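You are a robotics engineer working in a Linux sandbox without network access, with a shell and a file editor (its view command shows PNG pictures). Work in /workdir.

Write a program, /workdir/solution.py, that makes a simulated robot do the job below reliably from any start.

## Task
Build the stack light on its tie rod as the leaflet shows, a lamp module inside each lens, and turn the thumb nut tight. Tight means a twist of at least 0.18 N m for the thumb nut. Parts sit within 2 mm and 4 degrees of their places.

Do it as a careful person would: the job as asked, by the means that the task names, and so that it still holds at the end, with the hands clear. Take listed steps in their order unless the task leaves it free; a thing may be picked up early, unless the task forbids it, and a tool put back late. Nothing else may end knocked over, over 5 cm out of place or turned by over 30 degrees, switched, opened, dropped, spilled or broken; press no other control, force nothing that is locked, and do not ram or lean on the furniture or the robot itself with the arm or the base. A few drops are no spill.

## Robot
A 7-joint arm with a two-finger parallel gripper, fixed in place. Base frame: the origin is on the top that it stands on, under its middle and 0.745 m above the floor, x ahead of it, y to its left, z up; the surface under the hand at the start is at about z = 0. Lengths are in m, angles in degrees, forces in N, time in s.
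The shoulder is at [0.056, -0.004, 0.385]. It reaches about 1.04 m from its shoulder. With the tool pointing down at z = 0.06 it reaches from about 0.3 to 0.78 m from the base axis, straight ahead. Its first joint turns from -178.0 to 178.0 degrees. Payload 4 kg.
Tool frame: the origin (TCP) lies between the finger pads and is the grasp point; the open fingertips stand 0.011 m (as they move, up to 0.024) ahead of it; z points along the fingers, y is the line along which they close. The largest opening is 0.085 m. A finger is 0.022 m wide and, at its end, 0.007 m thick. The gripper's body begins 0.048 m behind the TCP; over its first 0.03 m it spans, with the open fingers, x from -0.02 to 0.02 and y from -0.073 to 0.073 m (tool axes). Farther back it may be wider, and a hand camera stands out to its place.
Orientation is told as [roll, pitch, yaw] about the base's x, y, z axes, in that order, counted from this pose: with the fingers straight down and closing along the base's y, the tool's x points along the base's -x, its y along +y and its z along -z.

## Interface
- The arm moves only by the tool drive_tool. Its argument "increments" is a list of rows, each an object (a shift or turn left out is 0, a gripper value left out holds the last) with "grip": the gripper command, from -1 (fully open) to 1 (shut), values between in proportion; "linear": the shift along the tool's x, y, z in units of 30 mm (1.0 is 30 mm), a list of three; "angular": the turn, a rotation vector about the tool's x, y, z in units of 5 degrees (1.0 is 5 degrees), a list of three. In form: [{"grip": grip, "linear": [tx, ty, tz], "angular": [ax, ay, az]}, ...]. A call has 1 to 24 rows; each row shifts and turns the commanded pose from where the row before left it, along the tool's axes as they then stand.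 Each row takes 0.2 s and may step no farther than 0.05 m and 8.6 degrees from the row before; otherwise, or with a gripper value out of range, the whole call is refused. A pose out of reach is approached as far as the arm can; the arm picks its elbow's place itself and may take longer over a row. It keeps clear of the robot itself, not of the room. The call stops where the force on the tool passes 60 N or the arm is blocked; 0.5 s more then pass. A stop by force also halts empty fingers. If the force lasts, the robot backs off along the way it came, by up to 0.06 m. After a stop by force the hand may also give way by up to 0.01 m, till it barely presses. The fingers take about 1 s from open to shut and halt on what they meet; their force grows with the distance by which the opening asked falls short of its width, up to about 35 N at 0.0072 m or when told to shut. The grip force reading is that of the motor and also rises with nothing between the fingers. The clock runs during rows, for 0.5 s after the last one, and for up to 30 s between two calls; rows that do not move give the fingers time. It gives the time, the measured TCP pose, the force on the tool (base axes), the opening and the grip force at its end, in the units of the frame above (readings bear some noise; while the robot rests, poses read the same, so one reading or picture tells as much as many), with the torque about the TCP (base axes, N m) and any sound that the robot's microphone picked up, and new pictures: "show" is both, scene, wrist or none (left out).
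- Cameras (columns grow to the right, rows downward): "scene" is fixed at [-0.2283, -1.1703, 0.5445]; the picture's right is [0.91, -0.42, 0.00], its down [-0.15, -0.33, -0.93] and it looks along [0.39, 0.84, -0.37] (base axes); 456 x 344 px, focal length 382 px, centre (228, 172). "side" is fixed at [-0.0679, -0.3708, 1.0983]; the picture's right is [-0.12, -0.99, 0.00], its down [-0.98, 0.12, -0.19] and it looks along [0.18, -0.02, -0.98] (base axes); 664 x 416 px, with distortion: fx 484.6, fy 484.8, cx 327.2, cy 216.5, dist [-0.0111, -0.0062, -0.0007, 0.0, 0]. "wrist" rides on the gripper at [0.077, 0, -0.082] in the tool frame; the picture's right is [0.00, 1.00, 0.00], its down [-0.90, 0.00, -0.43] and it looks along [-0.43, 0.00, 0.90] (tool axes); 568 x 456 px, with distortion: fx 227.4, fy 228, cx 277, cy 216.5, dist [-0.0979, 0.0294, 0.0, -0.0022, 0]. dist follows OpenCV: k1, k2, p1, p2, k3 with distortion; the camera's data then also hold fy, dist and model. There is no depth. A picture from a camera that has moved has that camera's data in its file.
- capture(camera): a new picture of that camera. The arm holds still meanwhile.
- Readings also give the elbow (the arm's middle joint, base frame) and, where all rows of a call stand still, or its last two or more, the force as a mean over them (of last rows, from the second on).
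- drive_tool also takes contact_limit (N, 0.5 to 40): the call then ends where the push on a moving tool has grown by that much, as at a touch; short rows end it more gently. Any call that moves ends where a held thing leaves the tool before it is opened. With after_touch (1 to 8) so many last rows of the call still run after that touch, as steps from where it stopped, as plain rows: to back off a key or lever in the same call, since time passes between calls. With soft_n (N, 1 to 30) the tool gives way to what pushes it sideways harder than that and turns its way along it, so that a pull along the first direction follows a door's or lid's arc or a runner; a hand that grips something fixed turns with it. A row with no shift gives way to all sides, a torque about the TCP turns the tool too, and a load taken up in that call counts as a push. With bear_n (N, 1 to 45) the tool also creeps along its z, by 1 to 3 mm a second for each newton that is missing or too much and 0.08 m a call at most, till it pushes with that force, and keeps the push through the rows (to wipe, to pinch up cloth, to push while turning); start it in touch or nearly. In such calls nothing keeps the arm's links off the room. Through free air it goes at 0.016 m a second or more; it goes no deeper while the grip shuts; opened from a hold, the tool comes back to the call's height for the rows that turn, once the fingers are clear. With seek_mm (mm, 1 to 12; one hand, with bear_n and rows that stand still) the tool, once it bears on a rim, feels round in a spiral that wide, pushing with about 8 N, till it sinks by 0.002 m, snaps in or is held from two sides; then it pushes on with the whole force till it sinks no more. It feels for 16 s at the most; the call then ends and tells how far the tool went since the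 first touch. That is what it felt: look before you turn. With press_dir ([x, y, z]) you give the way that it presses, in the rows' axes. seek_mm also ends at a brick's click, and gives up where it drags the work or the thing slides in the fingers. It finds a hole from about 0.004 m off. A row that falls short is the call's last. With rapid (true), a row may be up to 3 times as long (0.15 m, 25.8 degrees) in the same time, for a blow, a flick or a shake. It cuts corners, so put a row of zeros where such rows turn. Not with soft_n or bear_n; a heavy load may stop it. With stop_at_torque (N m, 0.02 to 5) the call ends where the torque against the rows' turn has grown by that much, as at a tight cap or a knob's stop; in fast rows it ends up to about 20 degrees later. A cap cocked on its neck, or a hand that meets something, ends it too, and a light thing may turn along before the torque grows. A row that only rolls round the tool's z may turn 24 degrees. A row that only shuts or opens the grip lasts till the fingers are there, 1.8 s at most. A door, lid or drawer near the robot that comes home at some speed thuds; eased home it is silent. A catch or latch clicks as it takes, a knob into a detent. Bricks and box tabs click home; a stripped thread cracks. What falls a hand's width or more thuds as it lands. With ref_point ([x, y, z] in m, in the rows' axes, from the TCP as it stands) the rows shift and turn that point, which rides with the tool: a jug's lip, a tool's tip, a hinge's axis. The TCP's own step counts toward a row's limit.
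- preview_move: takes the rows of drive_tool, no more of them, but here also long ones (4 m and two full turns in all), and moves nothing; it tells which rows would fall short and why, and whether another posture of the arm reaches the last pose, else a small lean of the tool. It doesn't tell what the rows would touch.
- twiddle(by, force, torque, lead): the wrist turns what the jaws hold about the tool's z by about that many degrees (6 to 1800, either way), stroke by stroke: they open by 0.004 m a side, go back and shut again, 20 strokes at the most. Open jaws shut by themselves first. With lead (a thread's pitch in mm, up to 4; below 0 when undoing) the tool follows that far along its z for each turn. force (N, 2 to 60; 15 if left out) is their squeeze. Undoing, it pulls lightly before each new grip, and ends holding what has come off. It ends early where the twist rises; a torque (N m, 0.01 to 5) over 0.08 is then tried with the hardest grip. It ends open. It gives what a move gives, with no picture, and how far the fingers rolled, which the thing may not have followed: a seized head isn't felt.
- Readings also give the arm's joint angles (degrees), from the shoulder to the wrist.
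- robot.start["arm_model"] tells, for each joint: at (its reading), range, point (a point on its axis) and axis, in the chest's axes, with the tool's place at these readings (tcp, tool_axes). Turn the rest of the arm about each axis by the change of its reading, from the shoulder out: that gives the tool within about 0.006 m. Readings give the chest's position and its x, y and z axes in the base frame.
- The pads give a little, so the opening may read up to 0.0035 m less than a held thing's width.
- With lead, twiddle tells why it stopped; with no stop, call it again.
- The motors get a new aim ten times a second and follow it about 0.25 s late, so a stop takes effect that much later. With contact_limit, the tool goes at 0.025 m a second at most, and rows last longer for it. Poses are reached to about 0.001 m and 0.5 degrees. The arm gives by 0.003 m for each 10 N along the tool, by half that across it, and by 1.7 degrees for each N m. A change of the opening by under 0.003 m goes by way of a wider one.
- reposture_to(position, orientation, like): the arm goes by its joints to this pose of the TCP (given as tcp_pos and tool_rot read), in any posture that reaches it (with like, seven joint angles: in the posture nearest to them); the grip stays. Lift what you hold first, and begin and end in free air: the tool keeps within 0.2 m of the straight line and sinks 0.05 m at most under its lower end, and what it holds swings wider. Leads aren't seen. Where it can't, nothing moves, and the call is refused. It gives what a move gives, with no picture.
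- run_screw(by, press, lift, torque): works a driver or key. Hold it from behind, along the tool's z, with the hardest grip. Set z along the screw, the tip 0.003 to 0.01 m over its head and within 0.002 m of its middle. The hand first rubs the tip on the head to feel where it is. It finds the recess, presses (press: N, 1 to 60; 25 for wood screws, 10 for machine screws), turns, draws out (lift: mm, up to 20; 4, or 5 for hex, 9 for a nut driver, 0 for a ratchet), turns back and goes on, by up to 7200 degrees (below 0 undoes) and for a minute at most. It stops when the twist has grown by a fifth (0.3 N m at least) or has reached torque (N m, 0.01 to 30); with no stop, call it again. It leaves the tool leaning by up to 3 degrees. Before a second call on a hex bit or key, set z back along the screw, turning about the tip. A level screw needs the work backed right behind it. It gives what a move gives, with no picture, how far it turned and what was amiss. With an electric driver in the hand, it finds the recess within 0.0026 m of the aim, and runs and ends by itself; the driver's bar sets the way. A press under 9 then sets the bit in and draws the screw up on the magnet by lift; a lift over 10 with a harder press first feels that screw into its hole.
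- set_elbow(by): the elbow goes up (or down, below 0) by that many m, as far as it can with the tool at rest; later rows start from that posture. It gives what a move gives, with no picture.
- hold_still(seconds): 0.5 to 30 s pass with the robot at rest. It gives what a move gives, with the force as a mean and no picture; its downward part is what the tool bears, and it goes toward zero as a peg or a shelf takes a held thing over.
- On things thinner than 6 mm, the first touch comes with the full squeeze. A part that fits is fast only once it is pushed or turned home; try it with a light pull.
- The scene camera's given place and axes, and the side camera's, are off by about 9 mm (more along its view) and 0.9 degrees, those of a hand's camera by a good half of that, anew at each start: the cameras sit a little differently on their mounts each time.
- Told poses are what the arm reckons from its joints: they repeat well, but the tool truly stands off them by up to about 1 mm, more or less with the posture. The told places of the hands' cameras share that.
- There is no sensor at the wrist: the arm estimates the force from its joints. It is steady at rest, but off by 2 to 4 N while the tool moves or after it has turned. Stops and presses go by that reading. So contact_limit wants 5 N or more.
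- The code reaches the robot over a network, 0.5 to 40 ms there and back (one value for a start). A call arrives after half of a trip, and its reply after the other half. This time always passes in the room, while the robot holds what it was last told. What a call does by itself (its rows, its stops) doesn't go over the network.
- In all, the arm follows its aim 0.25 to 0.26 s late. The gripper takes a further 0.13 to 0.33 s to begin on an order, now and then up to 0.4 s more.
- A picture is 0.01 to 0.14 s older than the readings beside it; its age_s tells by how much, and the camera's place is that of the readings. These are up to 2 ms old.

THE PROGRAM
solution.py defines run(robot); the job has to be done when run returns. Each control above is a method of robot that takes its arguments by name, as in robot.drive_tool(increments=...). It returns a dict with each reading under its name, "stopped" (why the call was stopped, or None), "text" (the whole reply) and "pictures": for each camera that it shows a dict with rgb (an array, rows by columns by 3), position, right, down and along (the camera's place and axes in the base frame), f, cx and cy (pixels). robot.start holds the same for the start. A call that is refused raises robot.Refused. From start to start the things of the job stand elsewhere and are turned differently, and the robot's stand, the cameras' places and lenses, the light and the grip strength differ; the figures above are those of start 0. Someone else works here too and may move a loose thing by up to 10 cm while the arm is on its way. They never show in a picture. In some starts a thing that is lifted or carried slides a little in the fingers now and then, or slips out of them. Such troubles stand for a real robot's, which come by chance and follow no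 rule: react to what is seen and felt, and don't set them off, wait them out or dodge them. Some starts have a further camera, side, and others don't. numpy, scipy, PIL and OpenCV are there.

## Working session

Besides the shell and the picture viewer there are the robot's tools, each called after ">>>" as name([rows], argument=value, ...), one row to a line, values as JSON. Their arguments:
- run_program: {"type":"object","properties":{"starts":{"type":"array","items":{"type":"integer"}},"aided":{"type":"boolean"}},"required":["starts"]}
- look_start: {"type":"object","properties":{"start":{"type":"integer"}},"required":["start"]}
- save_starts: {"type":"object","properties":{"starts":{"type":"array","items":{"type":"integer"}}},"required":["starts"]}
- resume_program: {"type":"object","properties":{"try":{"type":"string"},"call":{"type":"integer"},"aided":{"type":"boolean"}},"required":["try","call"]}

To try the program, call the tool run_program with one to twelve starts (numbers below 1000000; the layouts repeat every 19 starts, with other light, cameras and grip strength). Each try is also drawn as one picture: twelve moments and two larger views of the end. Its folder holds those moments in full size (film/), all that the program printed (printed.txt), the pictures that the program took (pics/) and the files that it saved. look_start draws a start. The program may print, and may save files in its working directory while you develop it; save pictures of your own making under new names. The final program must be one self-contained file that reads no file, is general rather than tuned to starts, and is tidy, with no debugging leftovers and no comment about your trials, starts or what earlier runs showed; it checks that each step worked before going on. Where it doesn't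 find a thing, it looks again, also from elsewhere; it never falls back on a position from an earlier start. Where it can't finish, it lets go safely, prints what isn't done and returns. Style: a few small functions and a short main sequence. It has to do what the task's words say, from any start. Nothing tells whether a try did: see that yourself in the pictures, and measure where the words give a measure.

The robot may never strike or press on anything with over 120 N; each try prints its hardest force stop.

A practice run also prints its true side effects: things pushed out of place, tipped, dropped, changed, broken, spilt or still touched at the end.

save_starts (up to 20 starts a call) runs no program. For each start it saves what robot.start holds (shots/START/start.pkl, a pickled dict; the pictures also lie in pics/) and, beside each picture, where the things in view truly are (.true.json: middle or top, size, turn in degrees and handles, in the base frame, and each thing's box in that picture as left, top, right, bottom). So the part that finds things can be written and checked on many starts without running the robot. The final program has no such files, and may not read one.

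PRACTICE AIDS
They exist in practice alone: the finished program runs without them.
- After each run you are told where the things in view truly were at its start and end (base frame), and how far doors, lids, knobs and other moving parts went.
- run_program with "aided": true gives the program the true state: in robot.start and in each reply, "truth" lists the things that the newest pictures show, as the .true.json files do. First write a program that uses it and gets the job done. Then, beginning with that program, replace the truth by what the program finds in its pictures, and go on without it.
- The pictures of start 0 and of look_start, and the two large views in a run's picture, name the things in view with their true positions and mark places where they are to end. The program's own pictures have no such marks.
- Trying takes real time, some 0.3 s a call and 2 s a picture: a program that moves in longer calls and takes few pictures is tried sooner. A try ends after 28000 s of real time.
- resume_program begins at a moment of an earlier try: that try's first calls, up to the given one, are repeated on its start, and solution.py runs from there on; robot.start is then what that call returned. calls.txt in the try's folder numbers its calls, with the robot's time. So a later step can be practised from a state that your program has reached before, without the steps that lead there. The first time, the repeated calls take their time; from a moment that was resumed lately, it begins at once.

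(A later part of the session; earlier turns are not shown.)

View /workdir/pics/sc.png

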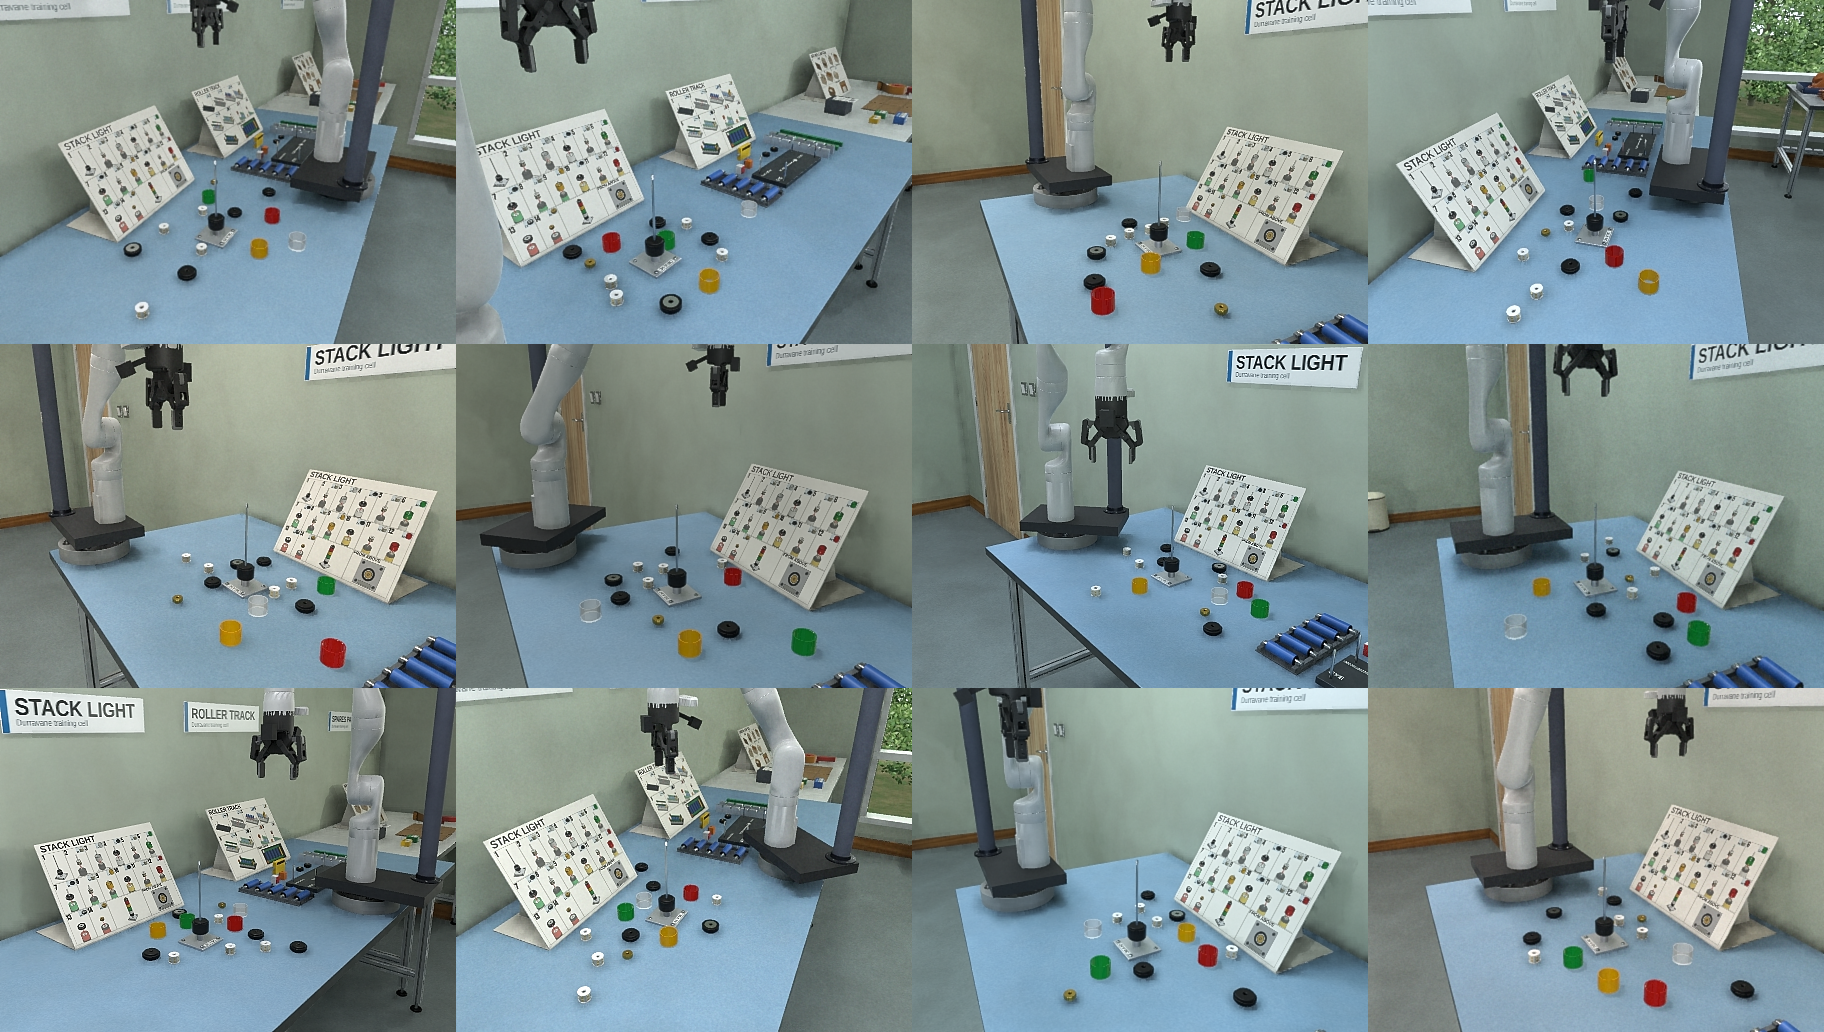

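```bash
cd /workdir; python3 -c "
import pickle,json,numpy as np,cv2
for i in [6,10,12,16,19]:
    s=pickle.load(open(f'shots/{i}/start.pkl','rb'))
    for c in s['pictures']:
        for t in json.load(open(f'shots/{i}/pics/000_{c}.true.json'))['things']:
            if 'leaf' in t['name']: print(i,c,t)
for i in range(20):
    s=pickle.load(open(f'shots/{i}/start.pkl','rb'))
    print(i,s['chest position'],s['chest axes'][0],s['arm_model']['point'][0],s['joint angles'],s['elbow'])
"
mkdir -p dev; cat > dev/common.py <<'EOF'
import numpy as np, cv2, pickle
from scipy.spatial.transform import Rotation as Rot

DOWN = np.diag([-1.0, 1.0, -1.0])

def rot_of(rpy):
    return Rot.from_euler('xyz', rpy, degrees=True).as_matrix() @ DOWN

class Arm:
    def __init__(s, robot):
        s.robot = robot
        s.take(robot.start)
        s.p, s.R = s.pos.copy(), s.rot.copy()
        s.shots = []
    def take(s, r):
        s.last = r
        s.pos = np.array(r['tcp_pos']); s.rot = rot_of(r['tool_rot'])
        return r
    def sync(s):
        s.p, s.R = s.pos.copy(), s.rot.copy()
    def rows(s, p, R, step=0.04, turn=8):
        p = np.array(p, float)
        rv = Rot.from_matrix(s.R.T @ R).as_rotvec()
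        n = int(max(1, np.ceil(np.linalg.norm(p - s.p) / step), np.ceil(np.degrees(np.linalg.norm(rv)) / turn)))
        out = []
        for i in range(n):
            Ri = s.R @ Rot.from_rotvec(rv * i / n).as_matrix()
            out.append({'linear': (Ri.T @ (p - s.p) / n / 0.03).tolist(), 'angular': (np.degrees(rv) / n / 5).tolist()})
        return out
    def go(s, p, R=None, step=0.04, grip=None, sync=True, **kw):
        if sync: s.sync()
        R = s.R if R is None else R
        rows = s.rows(p, R, step)
        if grip is not None: rows[0]['grip'] = grip
        for i in range(0, len(rows), 24):
            r = s.take(s.robot.drive_tool(increments=rows[i:i+24], **kw))
            if r['stopped']:
                print('STOP', r['stopped']); break
        s.p, s.R = np.array(p, float), R
        return r
    def grip(s, g):
        return s.take(s.robot.drive_tool(increments=[{'grip': g}]))
    def shot(s, tag='', cam='wrist'):
        r = s.robot.capture(camera=cam)
        pic = dict(r['pictures'][cam]); pic['tcp'] = s.pos.copy(); pic['R'] = s.rot.copy(); pic['tag'] = tag
        pic['truth'] = r.get('truth'); pic['opening'] = s.last['opening']
        s.shots.append(pic)
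        return r
    def save(s):
        pickle.dump(s.shots, open('shots.pkl', 'wb'))
EOF
cat dev/common.py > solution.py; cat >> solution.py <<'EOF'
def run(robot):
    a = Arm(robot)
    def v(p, rpy):
        r = a.go(p, rot_of(rpy)); print(p, rpy, r['text'].replace('\n', ' | ')); r = a.shot(); return r
    r = v([0.40,-0.39,0.30],[0,-20,0])
    print(r.keys(), r['text'])
    v([0.42,-0.30,0.22],[0,-25,0])
    v([0.42,-0.48,0.22],[0,-25,0])
    v([0.39,-0.48,0.13],[0,-20,0])
    v([0.39,-0.39,0.13],[0,-20,0])
    v([0.39,-0.30,0.13],[0,-20,0])
    v([0.33,-0.25,0.08],[0,0,0])
    v([0.26,-0.24,0.06],[0,0,0])
    v([0.33,-0.25,0.38],[0,0,0])
    v([0.2,-0.38,0.38],[0,0,0])
    v([0.12,-0.38,0.38],[0,0,0])
    v([0.226,-0.584,0.38],[0,0,0])
    v([0.226,-0.584,0.06],[0,0,0])
    v([0.136,-0.51,0.07],[0,0,0])
    v([0.049,-0.464,0.07],[0,0,0])
    v([0.08,-0.38,0.10],[0,-30,0])
    v([0.08,-0.38,0.25],[0,-40,0])
    v([0.08,-0.38,0.4],[0,0,0])
    a.save()
EOF
```

```text
6 scene {'name': 'stack light leaflet', 'centre': [0.713, 0.092, 0.133], 'size': [0.42, 0.193, 0.265], 'yaw': -45.0, 'tilt': 0, 'foot_top_z': [0.0, 0.265], 'box': [254, 120, 413, 267]}
6 wrist {'name': 'stack light leaflet', 'centre': [0.713, 0.092, 0.133], 'size': [0.42, 0.193, 0.265], 'yaw': -45.0, 'tilt': 0, 'foot_top_z': [0.0, 0.265], 'box': [170, 145, 350, 370]}
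6 side {'name': 'stack light leaflet', 'centre': [0.713, 0.092, 0.133], 'size': [0.42, 0.193, 0.265], 'yaw': -45.0, 'tilt': 0, 'foot_top_z': [0.0, 0.265], 'box': [222, 57, 413, 177]}
10 scene {'name': 'stack light leaflet', 'centre': [0.739, -0.019, 0.133], 'size': [0.42, 0.193, 0.265], 'yaw': -135.0, 'tilt': 0, 'foot_top_z': [0.0, 0.265], 'box': [26, 106, 182, 263]}
10 wrist {'name': 'stack light leaflet', 'centre': [0.739, -0.019, 0.133], 'size': [0.42, 0.193, 0.265], 'yaw': -135.0, 'tilt': 0, 'foot_top_z': [0.0, 0.265], 'box': [63, 169, 321, 412]}
10 side {'name': 'stack light leaflet', 'centre': [0.739, -0.019, 0.133], 'size': [0.42, 0.193, 0.265], 'yaw': -135.0, 'tilt': 0, 'foot_top_z': [0.0, 0.265], 'box': [280, -2, 478, 149]}
12 scene {'name': 'stack light leaflet', 'centre': [0.377, 0.418, 0.133], 'size': [0.42, 0.193, 0.265], 'yaw': 1.0, 'tilt': 0, 'foot_top_z': [0.0, 0.265], 'box': [262, 117, 411, 263]}
12 wrist {'name': 'stack light leaflet', 'centre': [0.377, 0.418, 0.133], 'size': [0.42, 0.193, 0.265], 'yaw': 1.0, 'tilt': 0, 'foot_top_z': [0.0, 0.265], 'box': [249, 80, 372, 351]}
12 side {'name': 'stack light leaflet', 'centre': [0.377, 0.418, 0.133], 'size': [0.42, 0.193, 0.265], 'yaw': 1.0, 'tilt': 0, 'foot_top_z': [0.0, 0.265], 'box': [223, 311, 419, 436]}
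16 scene {'name': 'stack light leaflet', 'centre': [0.473, -0.403, 0.133], 'size': [0.42, 0.193, 0.265], 'yaw': -92.0, 'tilt': 0, 'foot_top_z': [0.0, 0.265], 'box': [281, 129, 415, 268]}
16 wrist {'name': 'stack light leaflet', 'centre': [0.473, -0.403, 0.133], 'size': [0.42, 0.193, 0.265], 'yaw': -92.0, 'tilt': 0, 'foot_top_z': [0.0, 0.265], 'box': [149, 215, 403, 368]}
16 side {'name': 'stack light leaflet', 'centre': [0.473, -0.403, 0.133], 'size': [0.42, 0.193, 0.265], 'yaw': -92.0, 'tilt': 0, 'foot_top_z': [0.0, 0.265], 'box': [288, 2, 497, 125]}
19 scene {'name': 'stack light leaflet', 'centre': [0.515, -0.385, 0.133], 'size': [0.42, 0.193, 0.265], 'yaw': -90.0, 'tilt': 0, 'foot_top_z': [0.0, 0.265], 'box': [252, 123, 415, 256]}
19 wrist {'name': 'stack light leaflet', 'centre': [0.515, -0.385, 0.133], 'size': [0.42, 0.193, 0.265], 'yaw': -90.0, 'tilt': 0, 'foot_top_z': [0.0, 0.265], 'box': [170, 203, 382, 334]}
19 side {'name': 'stack light leaflet', 'centre': [0.515, -0.385, 0.133], 'size': [0.42, 0.193, 0.265], 'yaw': -90.0, 'tilt': 0, 'foot_top_z': [0.0, 0.265], 'box': [189, -2, 407, 92]}
0 [-0.0001, 0.0001, 0.3847] [1.0, 0.0004, 0.0] [0.06, 0.0, -0.1283] [-42.6, 12.5, 18.9, 80.1, -4.0, 88.0, -118.8] [0.125, -0.0669, 0.795]
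1 [-0.0001, 0.0002, 0.3849] [1.0, 0.0004, 0.0] [0.06, 0.0, -0.1283] [12.3, 13.9, -21.6, 77.4, 5.0, 89.5, 146.6] [0.1579, 0.015, 0.794]
2 [-0.0001, -0.0, 0.3848] [1.0, 0.0004, 0.0] [0.06, 0.0, -0.1283] [-53.2, 3.4, 4.1, 86.3, -0.2, 90.4, -122.7] [0.0711, -0.0228, 0.8051]
3 [-0.0001, 0.0001, 0.3849] [1.0, 0.0, 0.0] [0.06, 0.0, -0.1283] [-45.8, 2.7, 3.5, 90.9, -0.1, 86.6, -130.7] [0.07, -0.018, 0.805]
4 [-0.0001, -0.0, 0.3848] [1.0, 0.0004, 0.0] [0.06, 0.0, -0.1283] [73.8, 12.2, 5.1, 78.5, -1.1, 89.3, 111.2] [0.09, 0.085, 0.796]
5 [0.0, -0.0001, 0.3848] [1.0, 0.0004, 0.0] [0.06, 0.0, -0.1283] [-77.0, 20.7, 21.9, 78.5, -7.6, 82.3, -81.4] [0.0878, -0.1481, 0.7781]
6 [-0.0, -0.0001, 0.3849] [1.0, 0.0, 0.0] [0.06, 0.0, -0.1283] [-1.3, 29.5, -42.0, 66.3, 19.2, 90.8, 143.5] [0.2631, -0.0121, 0.753]
7 [-0.0001, 0.0002, 0.3847] [1.0, 0.0002, 0.0] [0.06, 0.0, -0.1283] [23.5, 26.9, -17.5, 73.1, 7.9, 81.2, 139.5] [0.235, 0.07, 0.7612]
8 [-0.0001, -0.0, 0.3848] [1.0, -0.0004, 0.0] [0.06, 0.0, -0.1283] [19.6, 1.6, -12.0, 88.4, 0.3, 90.0, 148.4] [0.0719, -0.0019, 0.8052]
9 [-0.0, -0.0001, 0.3847] [1.0, 0.0, 0.0] [0.06, 0.0, -0.1283] [19.9, 13.6, 42.2, 84.4, -9.1, 85.5, -157.8] [0.1591, 0.0279, 0.793]
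10 [0.0001, 0.0001, 0.3847] [1.0, -0.0002, 0.0] [0.06, 0.0, -0.1283] [-29.7, 30.0, -65.9, 84.4, 27.4, 83.1, 143.7] [0.234, -0.11, 0.7519]
11 [0.0001, -0.0001, 0.3846] [1.0, 0.0, 0.0] [0.06, 0.0, -0.1283] [-101.0, 9.9, 4.2, 84.0, -0.7, 86.1, -74.8] [0.041, -0.07, 0.7987]
12 [-0.0001, 0.0002, 0.3848] [1.0, 0.0, 0.0] [0.06, 0.0, -0.1283] [59.2, 16.1, -2.1, 81.7, 0.7, 82.1, 118.6] [0.1241, 0.0969, 0.789]
13 [0.0002, 0.0001, 0.3848] [1.0, 0.0, 0.0] [0.06, 0.0, -0.1283] [31.3, 18.5, 60.8, 88.0, -16.2, 83.0, -149.8] [0.1831, 0.0651, 0.7821]
14 [-0.0, -0.0, 0.3848] [1.0, -0.0002, 0.0] [0.06, 0.0, -0.1283] [-4.3, 15.2, -44.8, 81.1, 10.6, 88.0, 140.2] [0.1649, -0.015, 0.7918]
15 [-0.0001, 0.0002, 0.3849] [1.0, -0.0004, 0.0] [0.06, 0.0, -0.1283] [-53.7, 38.7, -90.4, 85.9, 38.9, 93.4, 145.9] [0.2031, -0.2151, 0.7169]
16 [0.0001, -0.0001, 0.3847] [1.0, 0.0004, 0.0] [0.06, 0.0, -0.1283] [-66.1, 17.8, 3.8, 85.8, -1.2, 76.5, -110.0] [0.107, -0.12, 0.7849]
17 [-0.0, -0.0001, 0.3847] [1.0, 0.0004, 0.0] [0.06, 0.0, -0.1283] [78.9, 18.1, 3.1, 78.3, -1.0, 83.5, 104.1] [0.0911, 0.1281, 0.785]
18 [-0.0, 0.0001, 0.3849] [1.0, 0.0004, 0.0] [0.06, 0.0, -0.1283] [-59.5, 4.2, 5.1, 84.1, -0.4, 91.7, -115.5] [0.0711, -0.029, 0.8041]
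19 [-0.0002, -0.0, 0.3847] [1.0, 0.0, 0.0] [0.06, 0.0, -0.1283] [-55.9, 15.5, 3.9, 81.1, -1.0, 83.3, -120.3] [0.1188, -0.0969, 0.79]
```

>>> run_program(starts=[0], aided=true)

```text
start 0: the program ran to its end; ended at 26 s after 36 calls; force stops 0; side effects: none; picture: runs/002_start0/film.png
truly, at the start (base frame, m): lamp module middle [0.245, -0.262, 0.011], turned 162.0 degrees; white lens middle [0.049, -0.464, 0.016], turned -137.0 degrees; tier spacer middle [0.338, -0.234, 0.009], turned -89.0 degrees; lamp module middle [0.076, -0.341, 0.011], turned -153.0 degrees; green lens middle [0.339, -0.61, 0.016], turned -151.0 degrees; tier spacer middle [0.134, -0.196, 0.009], turned -140.0 degrees; lamp module middle [0.077, -0.264, 0.011], turned -140.0 degrees; yellow lens middle [0.166, -0.685, 0.016], turned 16.0 degrees; tier spacer middle [0.277, -0.449, 0.009], turned 136.0 degrees; lamp module middle [0.284, -0.329, 0.011], turned -23.0 degrees; red lens middle [0.136, -0.501, 0.016], turned 39.0 degrees; top cover middle [0.226, -0.584, 0.009], turned -79.0 degrees; thumb nut middle [0.148, -0.444, 0.007], turned 84.0 degrees
truly, at the end (base frame, m): lamp module middle [0.245, -0.262, 0.011], turned 162.0 degrees; white lens middle [0.049, -0.464, 0.016], turned -137.0 degrees; tier spacer middle [0.338, -0.234, 0.009], turned -89.0 degrees; lamp module middle [0.076, -0.341, 0.011], turned -153.0 degrees; green lens middle [0.339, -0.61, 0.016], turned -151.0 degrees; tier spacer middle [0.134, -0.196, 0.009], turned -140.0 degrees; lamp module middle [0.077, -0.264, 0.011], turned -140.0 degrees; yellow lens middle [0.166, -0.685, 0.016], turned 16.0 degrees; tier spacer middle [0.277, -0.449, 0.009], turned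 136.0 degrees; lamp module middle [0.284, -0.329, 0.011], turned -23.0 degrees; red lens middle [0.136, -0.501, 0.016], turned 39.0 degrees; top cover middle [0.226, -0.584, 0.009], turned -79.0 degrees; thumb nut middle [0.148, -0.444, 0.007], turned 84.0 degrees
0] | chest position: [-0.0001, 0.0001, 0.3847] | chest axes: [[1.0, 0.0, 0.0], [0.0, 1.0, 0.0], [0.0, 0.0, 1.0]]
[0.136, -0.51, 0.07] [0, 0, 0] t: 20.7 | tcp_pos: [0.1366, -0.5093, 0.0707] | tool_rot: [-0.1, -0.2, 0.1] | contact_force: [-0.5, 0.0, -0.4] | torque: [0.04, -0.03, 0.23] | opening: 0.0853 | gripper_force: 0.0 | joint angles: [-62.5, 56.5, 32.3, 93.4, -41.5, 42.6, -65.1] | elbow: [0.217, -0.3161, 0.6139] | joints allow a turn about the tool's z of: [130.0, -320.0] | chest position: [-0.0001, 0.0001, 0.3847] | chest axes: [[1.0, 0.0, 0.0], [0.0, 1.0, 0.0], [0.0, 0.0, 1.0]]
[0.049, -0.464, 0.07] [0, 0, 0] t: 21.9 | tcp_pos: [0.0482, -0.4645, 0.0701] | tool_rot: [-0.3, 0.2, 0.1] | contact_force: [-1.2, 0.0, 0.1] | torque: [0.09, -0.1, 0.13] | opening: 0.0853 | gripper_force: 0.1 | joint angles: [-72.3, 52.3, 29.6, 104.3, -43.0, 34.7, -51.1] | elbow: [0.1559, -0.3211, 0.639] | joints allow a turn about the tool's z of: [140.0, -320.0] | chest position: [-0.0001, 0.0001, 0.3847] | chest axes: [[1.0, 0.0, 0.0], [0.0, 1.0, 0.0], [0.0, 0.0, 1.0]]
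[0.08, -0.38, 0.1] [0, -30, 0] t: 23.3 | tcp_pos: [0.0805, -0.3798, 0.1005] | tool_rot: [0.0, -29.5, 0.1] | contact_force: [-0.3, 1.4, -1.3] | torque: [-0.05, -0.14, 0.03] | opening: 0.0853 | gripper_force: 0.1 | joint angles: [-102.1, 47.5, 10.2, 115.7, -55.7, 44.1, -20.1] | elbow: [-0.011, -0.303, 0.668] | joints allow a turn about the tool's z of: [170.0, -310.0] | chest position: [-0.0001, 0.0001, 0.3847] | chest axes: [[1.0, 0.0, 0.0], [0.0, 1.0, 0.0], [0.0, 0.0, 1.0]]
[0.08, -0.38, 0.25] [0, -40, 0] t: 24.7 | tcp_pos: [0.0786, -0.3807, 0.2498] | tool_rot: [0.4, -39.9, -0.6] | contact_force: [1.2, 1.1, -1.5] | torque: [-0.01, -0.06, 0.05] | opening: 0.0853 | gripper_force: 0.0 | joint angles: [-105.2, 33.5, 14.6, 109.9, -45.9, 68.9, -32.1] | elbow: [-0.0071, -0.224, 0.735] | joints allow a turn about the tool's z of: [160.0, -320.0] | chest position: [-0.0001, 0.0001, 0.3847] | chest axes: [[1.0, 0.0, 0.0], [0.0, 1.0, 0.0], [0.0, 0.0, 1.0]]
[0.08, -0.38, 0.4] [0, 0, 0] t: 26.2 | tcp_pos: [0.0791, -0.3795, 0.3995] | tool_rot: [-0.2, -0.6, 0.1] | contact_force: [-0.6, 0.5, -1.3] | torque: [0.04, -0.18, 0.18] | opening: 0.0853 | gripper_force: 0.1 | joint angles: [-58.0, 11.4, 36.5, 96.9, -7.6, 73.8, -83.8] | elbow: [0.1001, -0.0771, 0.797] | joints allow a turn about the tool's z of: [150.0, -270.0] | chest position: [-0.0001, 0.0001, 0.3847] | chest axes: [[1.0, 0.0, 0.0], [0.0, 1.0, 0.0], [0.0, 0.0, 1.0]]
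```

```bash
cd /workdir; ls runs/* runs/002_start0/pics | head -80; head -c 2500 runs/002_start0/printed.txt; head -5 runs/002_start0/calls.txt
cat > dev/mont.py <<'EOF'
import sys,pickle,cv2,numpy as np
# mont.py run out cols scale idx...
run,out,cols,sc=sys.argv[1],sys.argv[2],int(sys.argv[3]),float(sys.argv[4])
S=pickle.load(open(f'{run}/shots.pkl','rb'))
idx=[int(a) for a in sys.argv[5:]] or range(len(S))
ims=[]
for i in idx:
    im=cv2.resize(S[i]['rgb'],None,fx=abs(sc),fy=abs(sc),interpolation=cv2.INTER_CUBIC if abs(sc)>1 else cv2.INTER_AREA)
    if sc<0: im=im[::-1,::-1].copy()
    cv2.putText(im,f"{i} {S[i].get('tag','')}",(5,18),0,0.6,(255,255,0),2); ims.append(im)
while len(ims)%cols: ims.append(ims[0]*0)
cv2.imwrite(out,np.vstack([np.hstack(ims[r:r+cols]) for r in range(0,len(ims),cols)])[...,::-1])
EOF
python3 dev/mont.py runs/002_start0 pics/a.png 2 -1.7 1 2 3 5
```

```text
runs/002_start0:
calls.txt
film
film.png
pics
printed.txt
shots.pkl
solution.py

runs/002_start0/pics:
000_scene.json
000_scene.png
000_side.json
000_side.png
000_wrist.json
000_wrist.png
002_wrist.json
002_wrist.png
004_wrist.json
004_wrist.png
006_wrist.json
006_wrist.png
009_wrist.json
009_wrist.png
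011_wrist.json
011_wrist.png
013_wrist.json
013_wrist.png
015_wrist.json
015_wrist.png
017_wrist.json
017_wrist.png
020_wrist.json
020_wrist.png
022_wrist.json
022_wrist.png
024_wrist.json
024_wrist.png
026_wrist.json
026_wrist.png
029_wrist.json
029_wrist.png
031_wrist.json
031_wrist.png
033_wrist.json
033_wrist.png
035_wrist.json
035_wrist.png
038_wrist.json
038_wrist.png
040_wrist.json
040_wrist.png
[0.4, -0.39, 0.3] [0, -20, 0] t: 1.7 | tcp_pos: [0.3993, -0.3908, 0.3002] | tool_rot: [0.0, -19.7, 0.0] | contact_force: [-0.1, 0.7, 0.4] | torque: [0.1, -0.14, 0.16] | opening: 0.0853 | gripper_force: 0.0 | joint angles: [-50.1, 27.0, 13.2, 95.8, -30.0, 51.9, -101.0] | elbow: [0.1791, -0.1509, 0.7589] | joints allow a turn about the tool's z of: [90.0, -350.0] | chest position: [-0.0001, 0.0001, 0.3847] | chest axes: [[1.0, 0.0, 0.0], [0.0, 1.0, 0.0], [0.0, 0.0, 1.0]]
dict_keys(['stopped', 'text', 'taken', 'truth', 'pictures']) taken
[0.42, -0.3, 0.22] [0, -25, 0] t: 3.1 | tcp_pos: [0.4209, -0.3002, 0.2199] | tool_rot: [-0.2, -25.3, 0.1] | contact_force: [-0.2, 0.6, -0.3] | torque: [-0.01, -0.18, 0.11] | opening: 0.0853 | gripper_force: 0.1 | joint angles: [-53.4, 27.8, -0.7, 117.2, -47.4, 26.9, -85.8] | elbow: [0.1728, -0.1612, 0.757] | joints allow a turn about the tool's z of: [100.0, -360.0] | chest position: [-0.0001, 0.0001, 0.3847] | chest axes: [[1.0, 0.0, 0.0], [0.0, 1.0, 0.0], [0.0, 0.0, 1.0]]
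[0.42, -0.48, 0.22] [0, -25, 0] t: 4.7 | tcp_pos: [0.4195, -0.4804, 0.2195] | tool_rot: [0.4, -24.8, 0.1] | contact_force: [-0.2, 1.3, -2.1] | torque: [-0.26, -0.21, -0.08] | opening: 0.0853 | gripper_force: 0.1 | joint angles: [-60.6, 42.9, 6.9, 85.1, -37.8, 48.3, -89.8] | elbow: [0.1961, -0.253, 0.6932] | joints allow a turn about the tool's z of: [100.0, -340.0] | chest position: [-0.0001, 0.0001, 0.3847] | chest axes: [[1.0, 0.0, 0.0], [0.0, 1.0, 0.0], [0.0, 0.0, 1.0]]
[0.39, -0.48, 0.13] [0, -20, 0] t: 5.9 | tcp_pos: [0.3906, -0.4799, 0.1305] | tool_rot: [-0.3, -20.5, -0.4] | contact_force: [0.0, 0.4, 0.4] | torque: [0.05, -0.08, 0.19] | opening: 0.0853 | gripper_force: 0.1 | joint angles: [-61.2, 49.6, 6.7, 89.6, -39.7, 38.6, -84.3] | elbow: [0.21, -0.2839, 0.6569] | joints allow a turn about the tool's z of: [110.0, -340.0] | chest position: [-0.0001, 0.0001, 0.3847] | chest axes: [[1.0, 0.0, 0.0], [0.0, 1.0, 0.0], [0.0, 0.0, 1.0]]
[0.39, -0.39, 0.13] [0, -20, 0] t: 7.0 | tcp_pos: [0.3895, -0.3896, 0.1295] | tool_rot: [-0.2, -19.7, 0.0] | contact_force: [-0.2, -0.1, 0.2] | torque: [0.14, -0.2, 0.21] | opening: 0.0853 | gripper_force: 0.0 | joint angles: [-58.2, 43.2, 2.8, 106.1, -44.3, 27.5, -80.8] | elbow: [0.208, -0.2481, 0.691] | joints allow a turn about the tool's z of: [110.0, -350.0] | chest position: [-0.0001, 0.0001, 0.3847] | chest axes: [[1.0, 0.0, 0.0], [0.0, 1.0, 0.0], [0.0, 0.0, 1.0]]
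[0.39, -0.3, 0.13] [0, -20, 0] t: 8.2 | tcp_pos: [01 1.7 s drive_tool
2 1.8 s capture
3 3.1 s drive_tool
4 3.1 s capture
5 4.7 s drive_tool
```

View /workdir/pics/a.png

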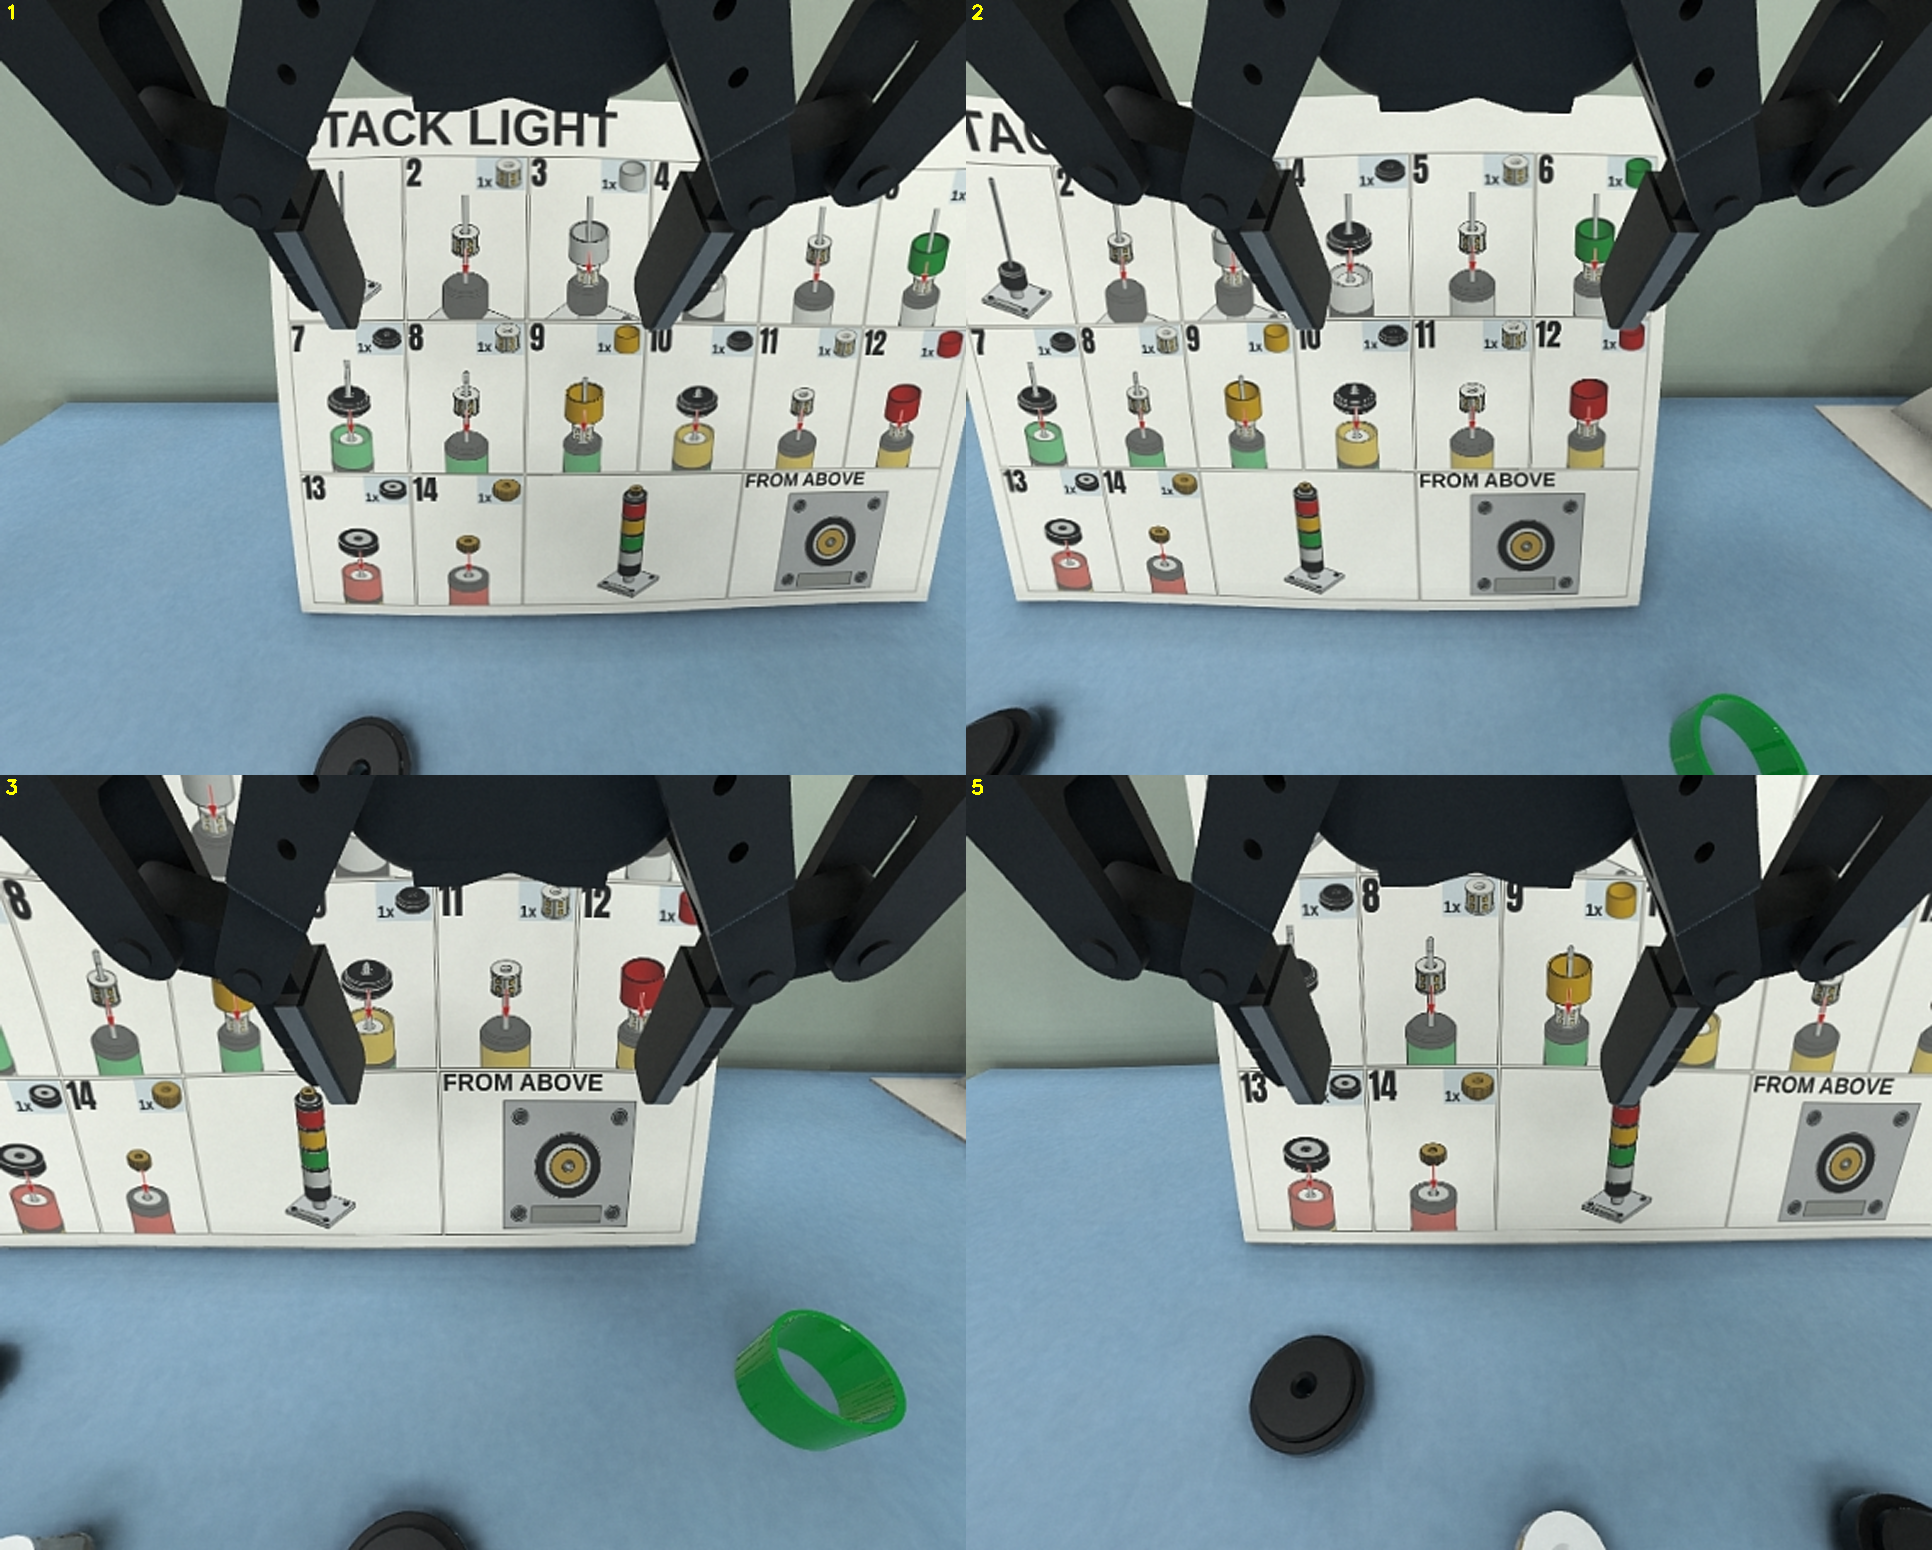

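```bash
cd /workdir; python3 dev/mont.py runs/002_start0 pics/a.png 3 -1.1 6 7 9 10 12 13 14 15 16
```

```text
(no output)
```

View /workdir/pics/a.png

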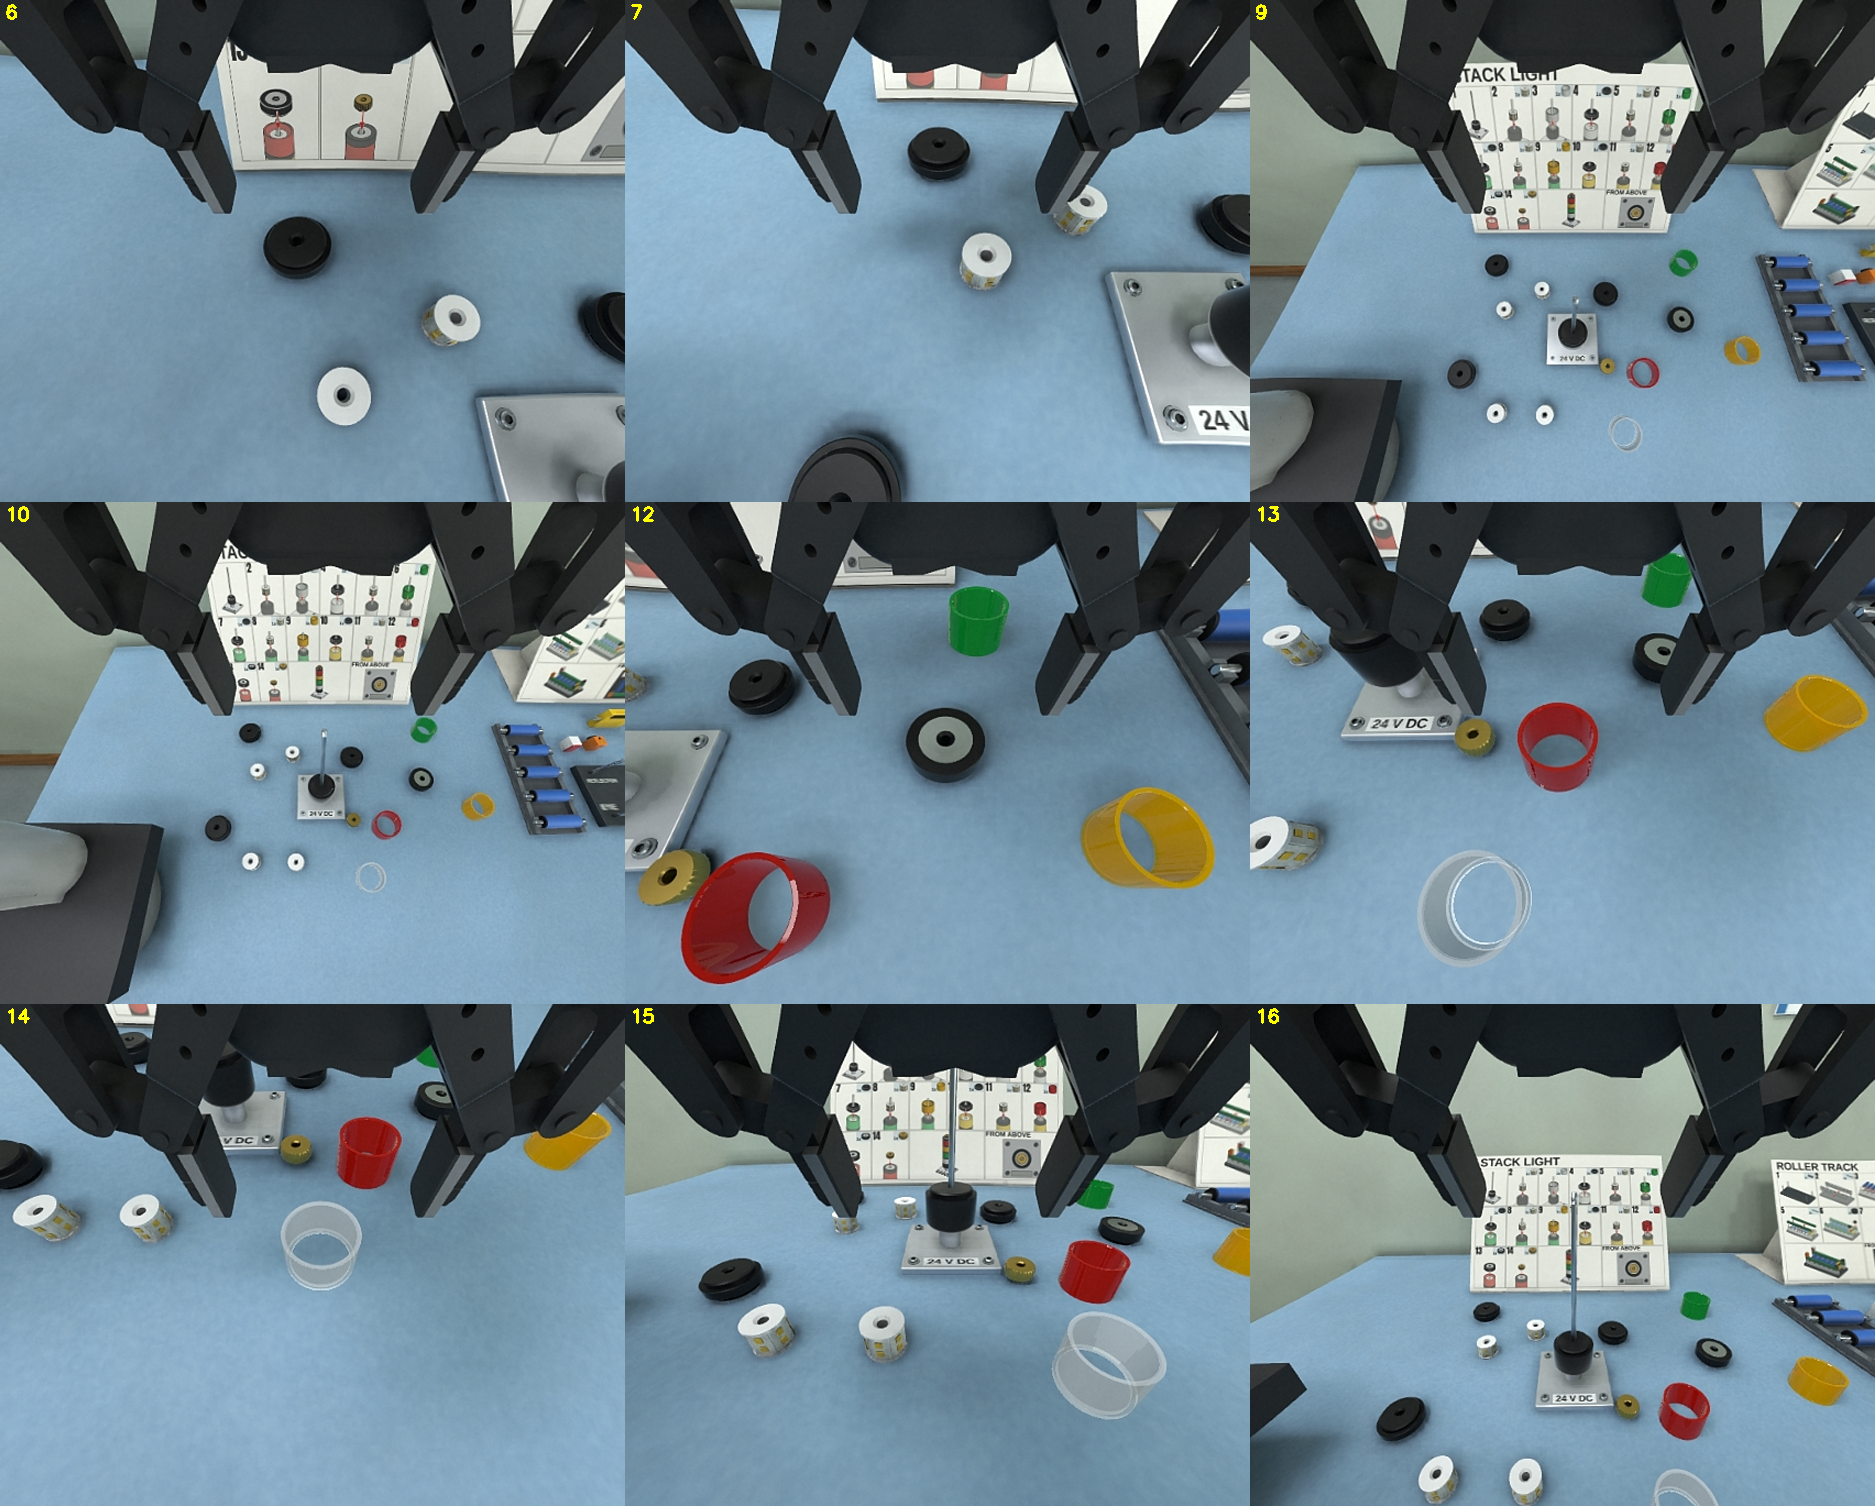

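```bash
cd /workdir; cat dev/common.py > solution.py; cat >> solution.py <<'EOF'
def run(robot):
    a = Arm(robot)
    a.go([0.1,-0.45,0.55])
    R = rot_of([-80,0,0])
    r=a.go([0.0,-0.48,0.72],R); print(r['text']); a.shot('prof','side')
    a.grip(-0.1); a.shot('prof','side')
    r=a.go([0.0,-0.48,0.72],R@Rot.from_euler('z',90,degrees=True).as_matrix()); print(r['text']); a.shot('r90','side')
    a.grip(-1); a.shot('r90','side')
    r=a.go([0.0,-0.48,0.72],R)
    r=a.go([0.0,-0.48,0.72],R@Rot.from_euler('z',-90,degrees=True).as_matrix()); print(r['text']); a.shot('r-90','side')
    for g in (-0.5,0,0.4,1):
        r=a.grip(g); print(g,r['opening'],r['gripper_force'],r['t']); a.shot(f'g{g}','side')
    print(robot.preview_move(increments=[{'linear':[0,0,30]}]))
    print(robot.preview_move(increments=[{'linear':[0,0,1]}]))
    print(r.keys())
    a.save()
EOF
```

```text
(no output)
```

>>> run_program(starts=[0], aided=true)

```text
start 0: the program ran to its end; ended at 25 s after 22 calls; force stops 0; side effects: none; picture: runs/003_start0/film.png
truly, at the start (base frame, m): lamp module middle [0.245, -0.262, 0.011], turned 162.0 degrees; white lens middle [0.049, -0.464, 0.016], turned -137.0 degrees; tier spacer middle [0.338, -0.234, 0.009], turned -89.0 degrees; lamp module middle [0.076, -0.341, 0.011], turned -153.0 degrees; green lens middle [0.339, -0.61, 0.016], turned -151.0 degrees; tier spacer middle [0.134, -0.196, 0.009], turned -140.0 degrees; lamp module middle [0.077, -0.264, 0.011], turned -140.0 degrees; yellow lens middle [0.166, -0.685, 0.016], turned 16.0 degrees; tier spacer middle [0.277, -0.449, 0.009], turned 136.0 degrees; lamp module middle [0.284, -0.329, 0.011], turned -23.0 degrees; red lens middle [0.136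, -0.501, 0.016], turned 39.0 degrees; top cover middle [0.226, -0.584, 0.009], turned -79.0 degrees; thumb nut middle [0.148, -0.444, 0.007], turned 84.0 degrees
truly, at the end (base frame, m): lamp module middle [0.245, -0.262, 0.011], turned 162.0 degrees; white lens middle [0.049, -0.464, 0.016], turned -137.0 degrees; tier spacer middle [0.338, -0.234, 0.009], turned -89.0 degrees; lamp module middle [0.076, -0.341, 0.011], turned -153.0 degrees; green lens middle [0.339, -0.61, 0.016], turned -151.0 degrees; tier spacer middle [0.134, -0.196, 0.009], turned -140.0 degrees; lamp module middle [0.077, -0.264, 0.011], turned -140.0 degrees; yellow lens middle [0.166, -0.685, 0.016], turned 16.0 degrees; tier spacer middle [0.277, -0.449, 0.009], turned 136.0 degrees; lamp module middle [0.284, -0.329, 0.011], turned -23.0 degrees; red lens middle [0.136, -0.501, 0.016], turned 39.0 degrees; top cover middle [0.226, -0.584, 0.009], turned -79.0 degrees; thumb nut middle [0.148, -0.444, 0.007], turned 84.0 degrees
: 'top cover', 'centre': [0.226, -0.584, 0.009], 'size': [0.047, 0.047, 0.017], 'yaw': -79.0, 'tilt': 0, 'foot_top_z': [0.0, 0.017]}, {'name': 'thumb nut', 'centre': [0.148, -0.444, 0.007], 'size': [0.026, 0.026, 0.014], 'yaw': 84.0, 'tilt': 0, 'foot_top_z': [0.0, 0.014]}], 'pictures': {}}
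{'stopped': None, 'text': 'every row is in reach', 'every row is in reach': '', 'truth': [{'name': 'lamp module', 'centre': [0.245, -0.262, 0.011], 'size': [0.027, 0.027, 0.021], 'yaw': 162.0, 'tilt': 0, 'foot_top_z': [0.0, 0.021]}, {'name': 'white lens', 'centre': [0.049, -0.464, 0.016], 'size': [0.046, 0.046, 0.032], 'yaw': -137.0, 'tilt': 0, 'foot_top_z': [0.0, 0.032]}, {'name': 'tier spacer', 'centre': [0.338, -0.234, 0.009], 'size': [0.047, 0.047, 0.018], 'yaw': -89.0, 'tilt': 0, 'foot_top_z': [0.0, 0.018]}, {'name': 'lamp module', 'centre': [0.076, -0.341, 0.011], 'size': [0.027, 0.027, 0.021], 'yaw': -153.0, 'tilt': 0, 'foot_top_z': [0.0, 0.021]}, {'name': 'green lens', 'centre': [0.339, -0.61, 0.016], 'size': [0.046, 0.046, 0.032], 'yaw': -151.0, 'tilt': 0, 'foot_top_z': [0.0, 0.032]}, {'name': 'tier spacer', 'centre': [0.134, -0.196, 0.009], 'size': [0.047, 0.047, 0.018], 'yaw': -140.0, 'tilt': 0, 'foot_top_z': [0.0, 0.018]}, {'name': 'lamp module', 'centre': [0.077, -0.264, 0.011], 'size': [0.027, 0.027, 0.021], 'yaw': -140.0, 'tilt': 0, 'foot_top_z': [0.0, 0.021]}, {'name': 'yellow lens', 'centre': [0.166, -0.685, 0.016], 'size': [0.046, 0.046, 0.032], 'yaw': 16.0, 'tilt': 0, 'foot_top_z': [0.0, 0.032]}, {'name': 'tier spacer', 'centre': [0.277, -0.449, 0.009], 'size': [0.047, 0.047, 0.018], 'yaw': 136.0, 'tilt': 0, 'foot_top_z': [0.0, 0.018]}, {'name': 'lamp module', 'centre': [0.284, -0.329, 0.011], 'size': [0.027, 0.027, 0.021], 'yaw': -23.0, 'tilt': 0, 'foot_top_z': [0.0, 0.021]}, {'name': 'red lens', 'centre': [0.136, -0.501, 0.016], 'size': [0.046, 0.046, 0.032], 'yaw': 39.0, 'tilt': 0, 'foot_top_z': [0.0, 0.032]}, {'name': 'top cover', 'centre': [0.226, -0.584, 0.009], 'size': [0.047, 0.047, 0.017], 'yaw': -79.0, 'tilt': 0, 'foot_top_z': [0.0, 0.017]},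 {'name': 'thumb nut', 'centre': [0.148, -0.444, 0.007], 'size': [0.026, 0.026, 0.014], 'yaw': 84.0, 'tilt': 0, 'foot_top_z': [0.0, 0.014]}], 'pictures': {}}
dict_keys(['stopped', 'text', 't', 'tcp_pos', 'tool_rot', 'contact_force', 'mean force', 'torque', 'opening', 'gripper_force', 'joint angles', 'elbow', "joints allow a turn about the tool's z of", 'chest position', 'chest axes', 'truth', 'pictures'])
```

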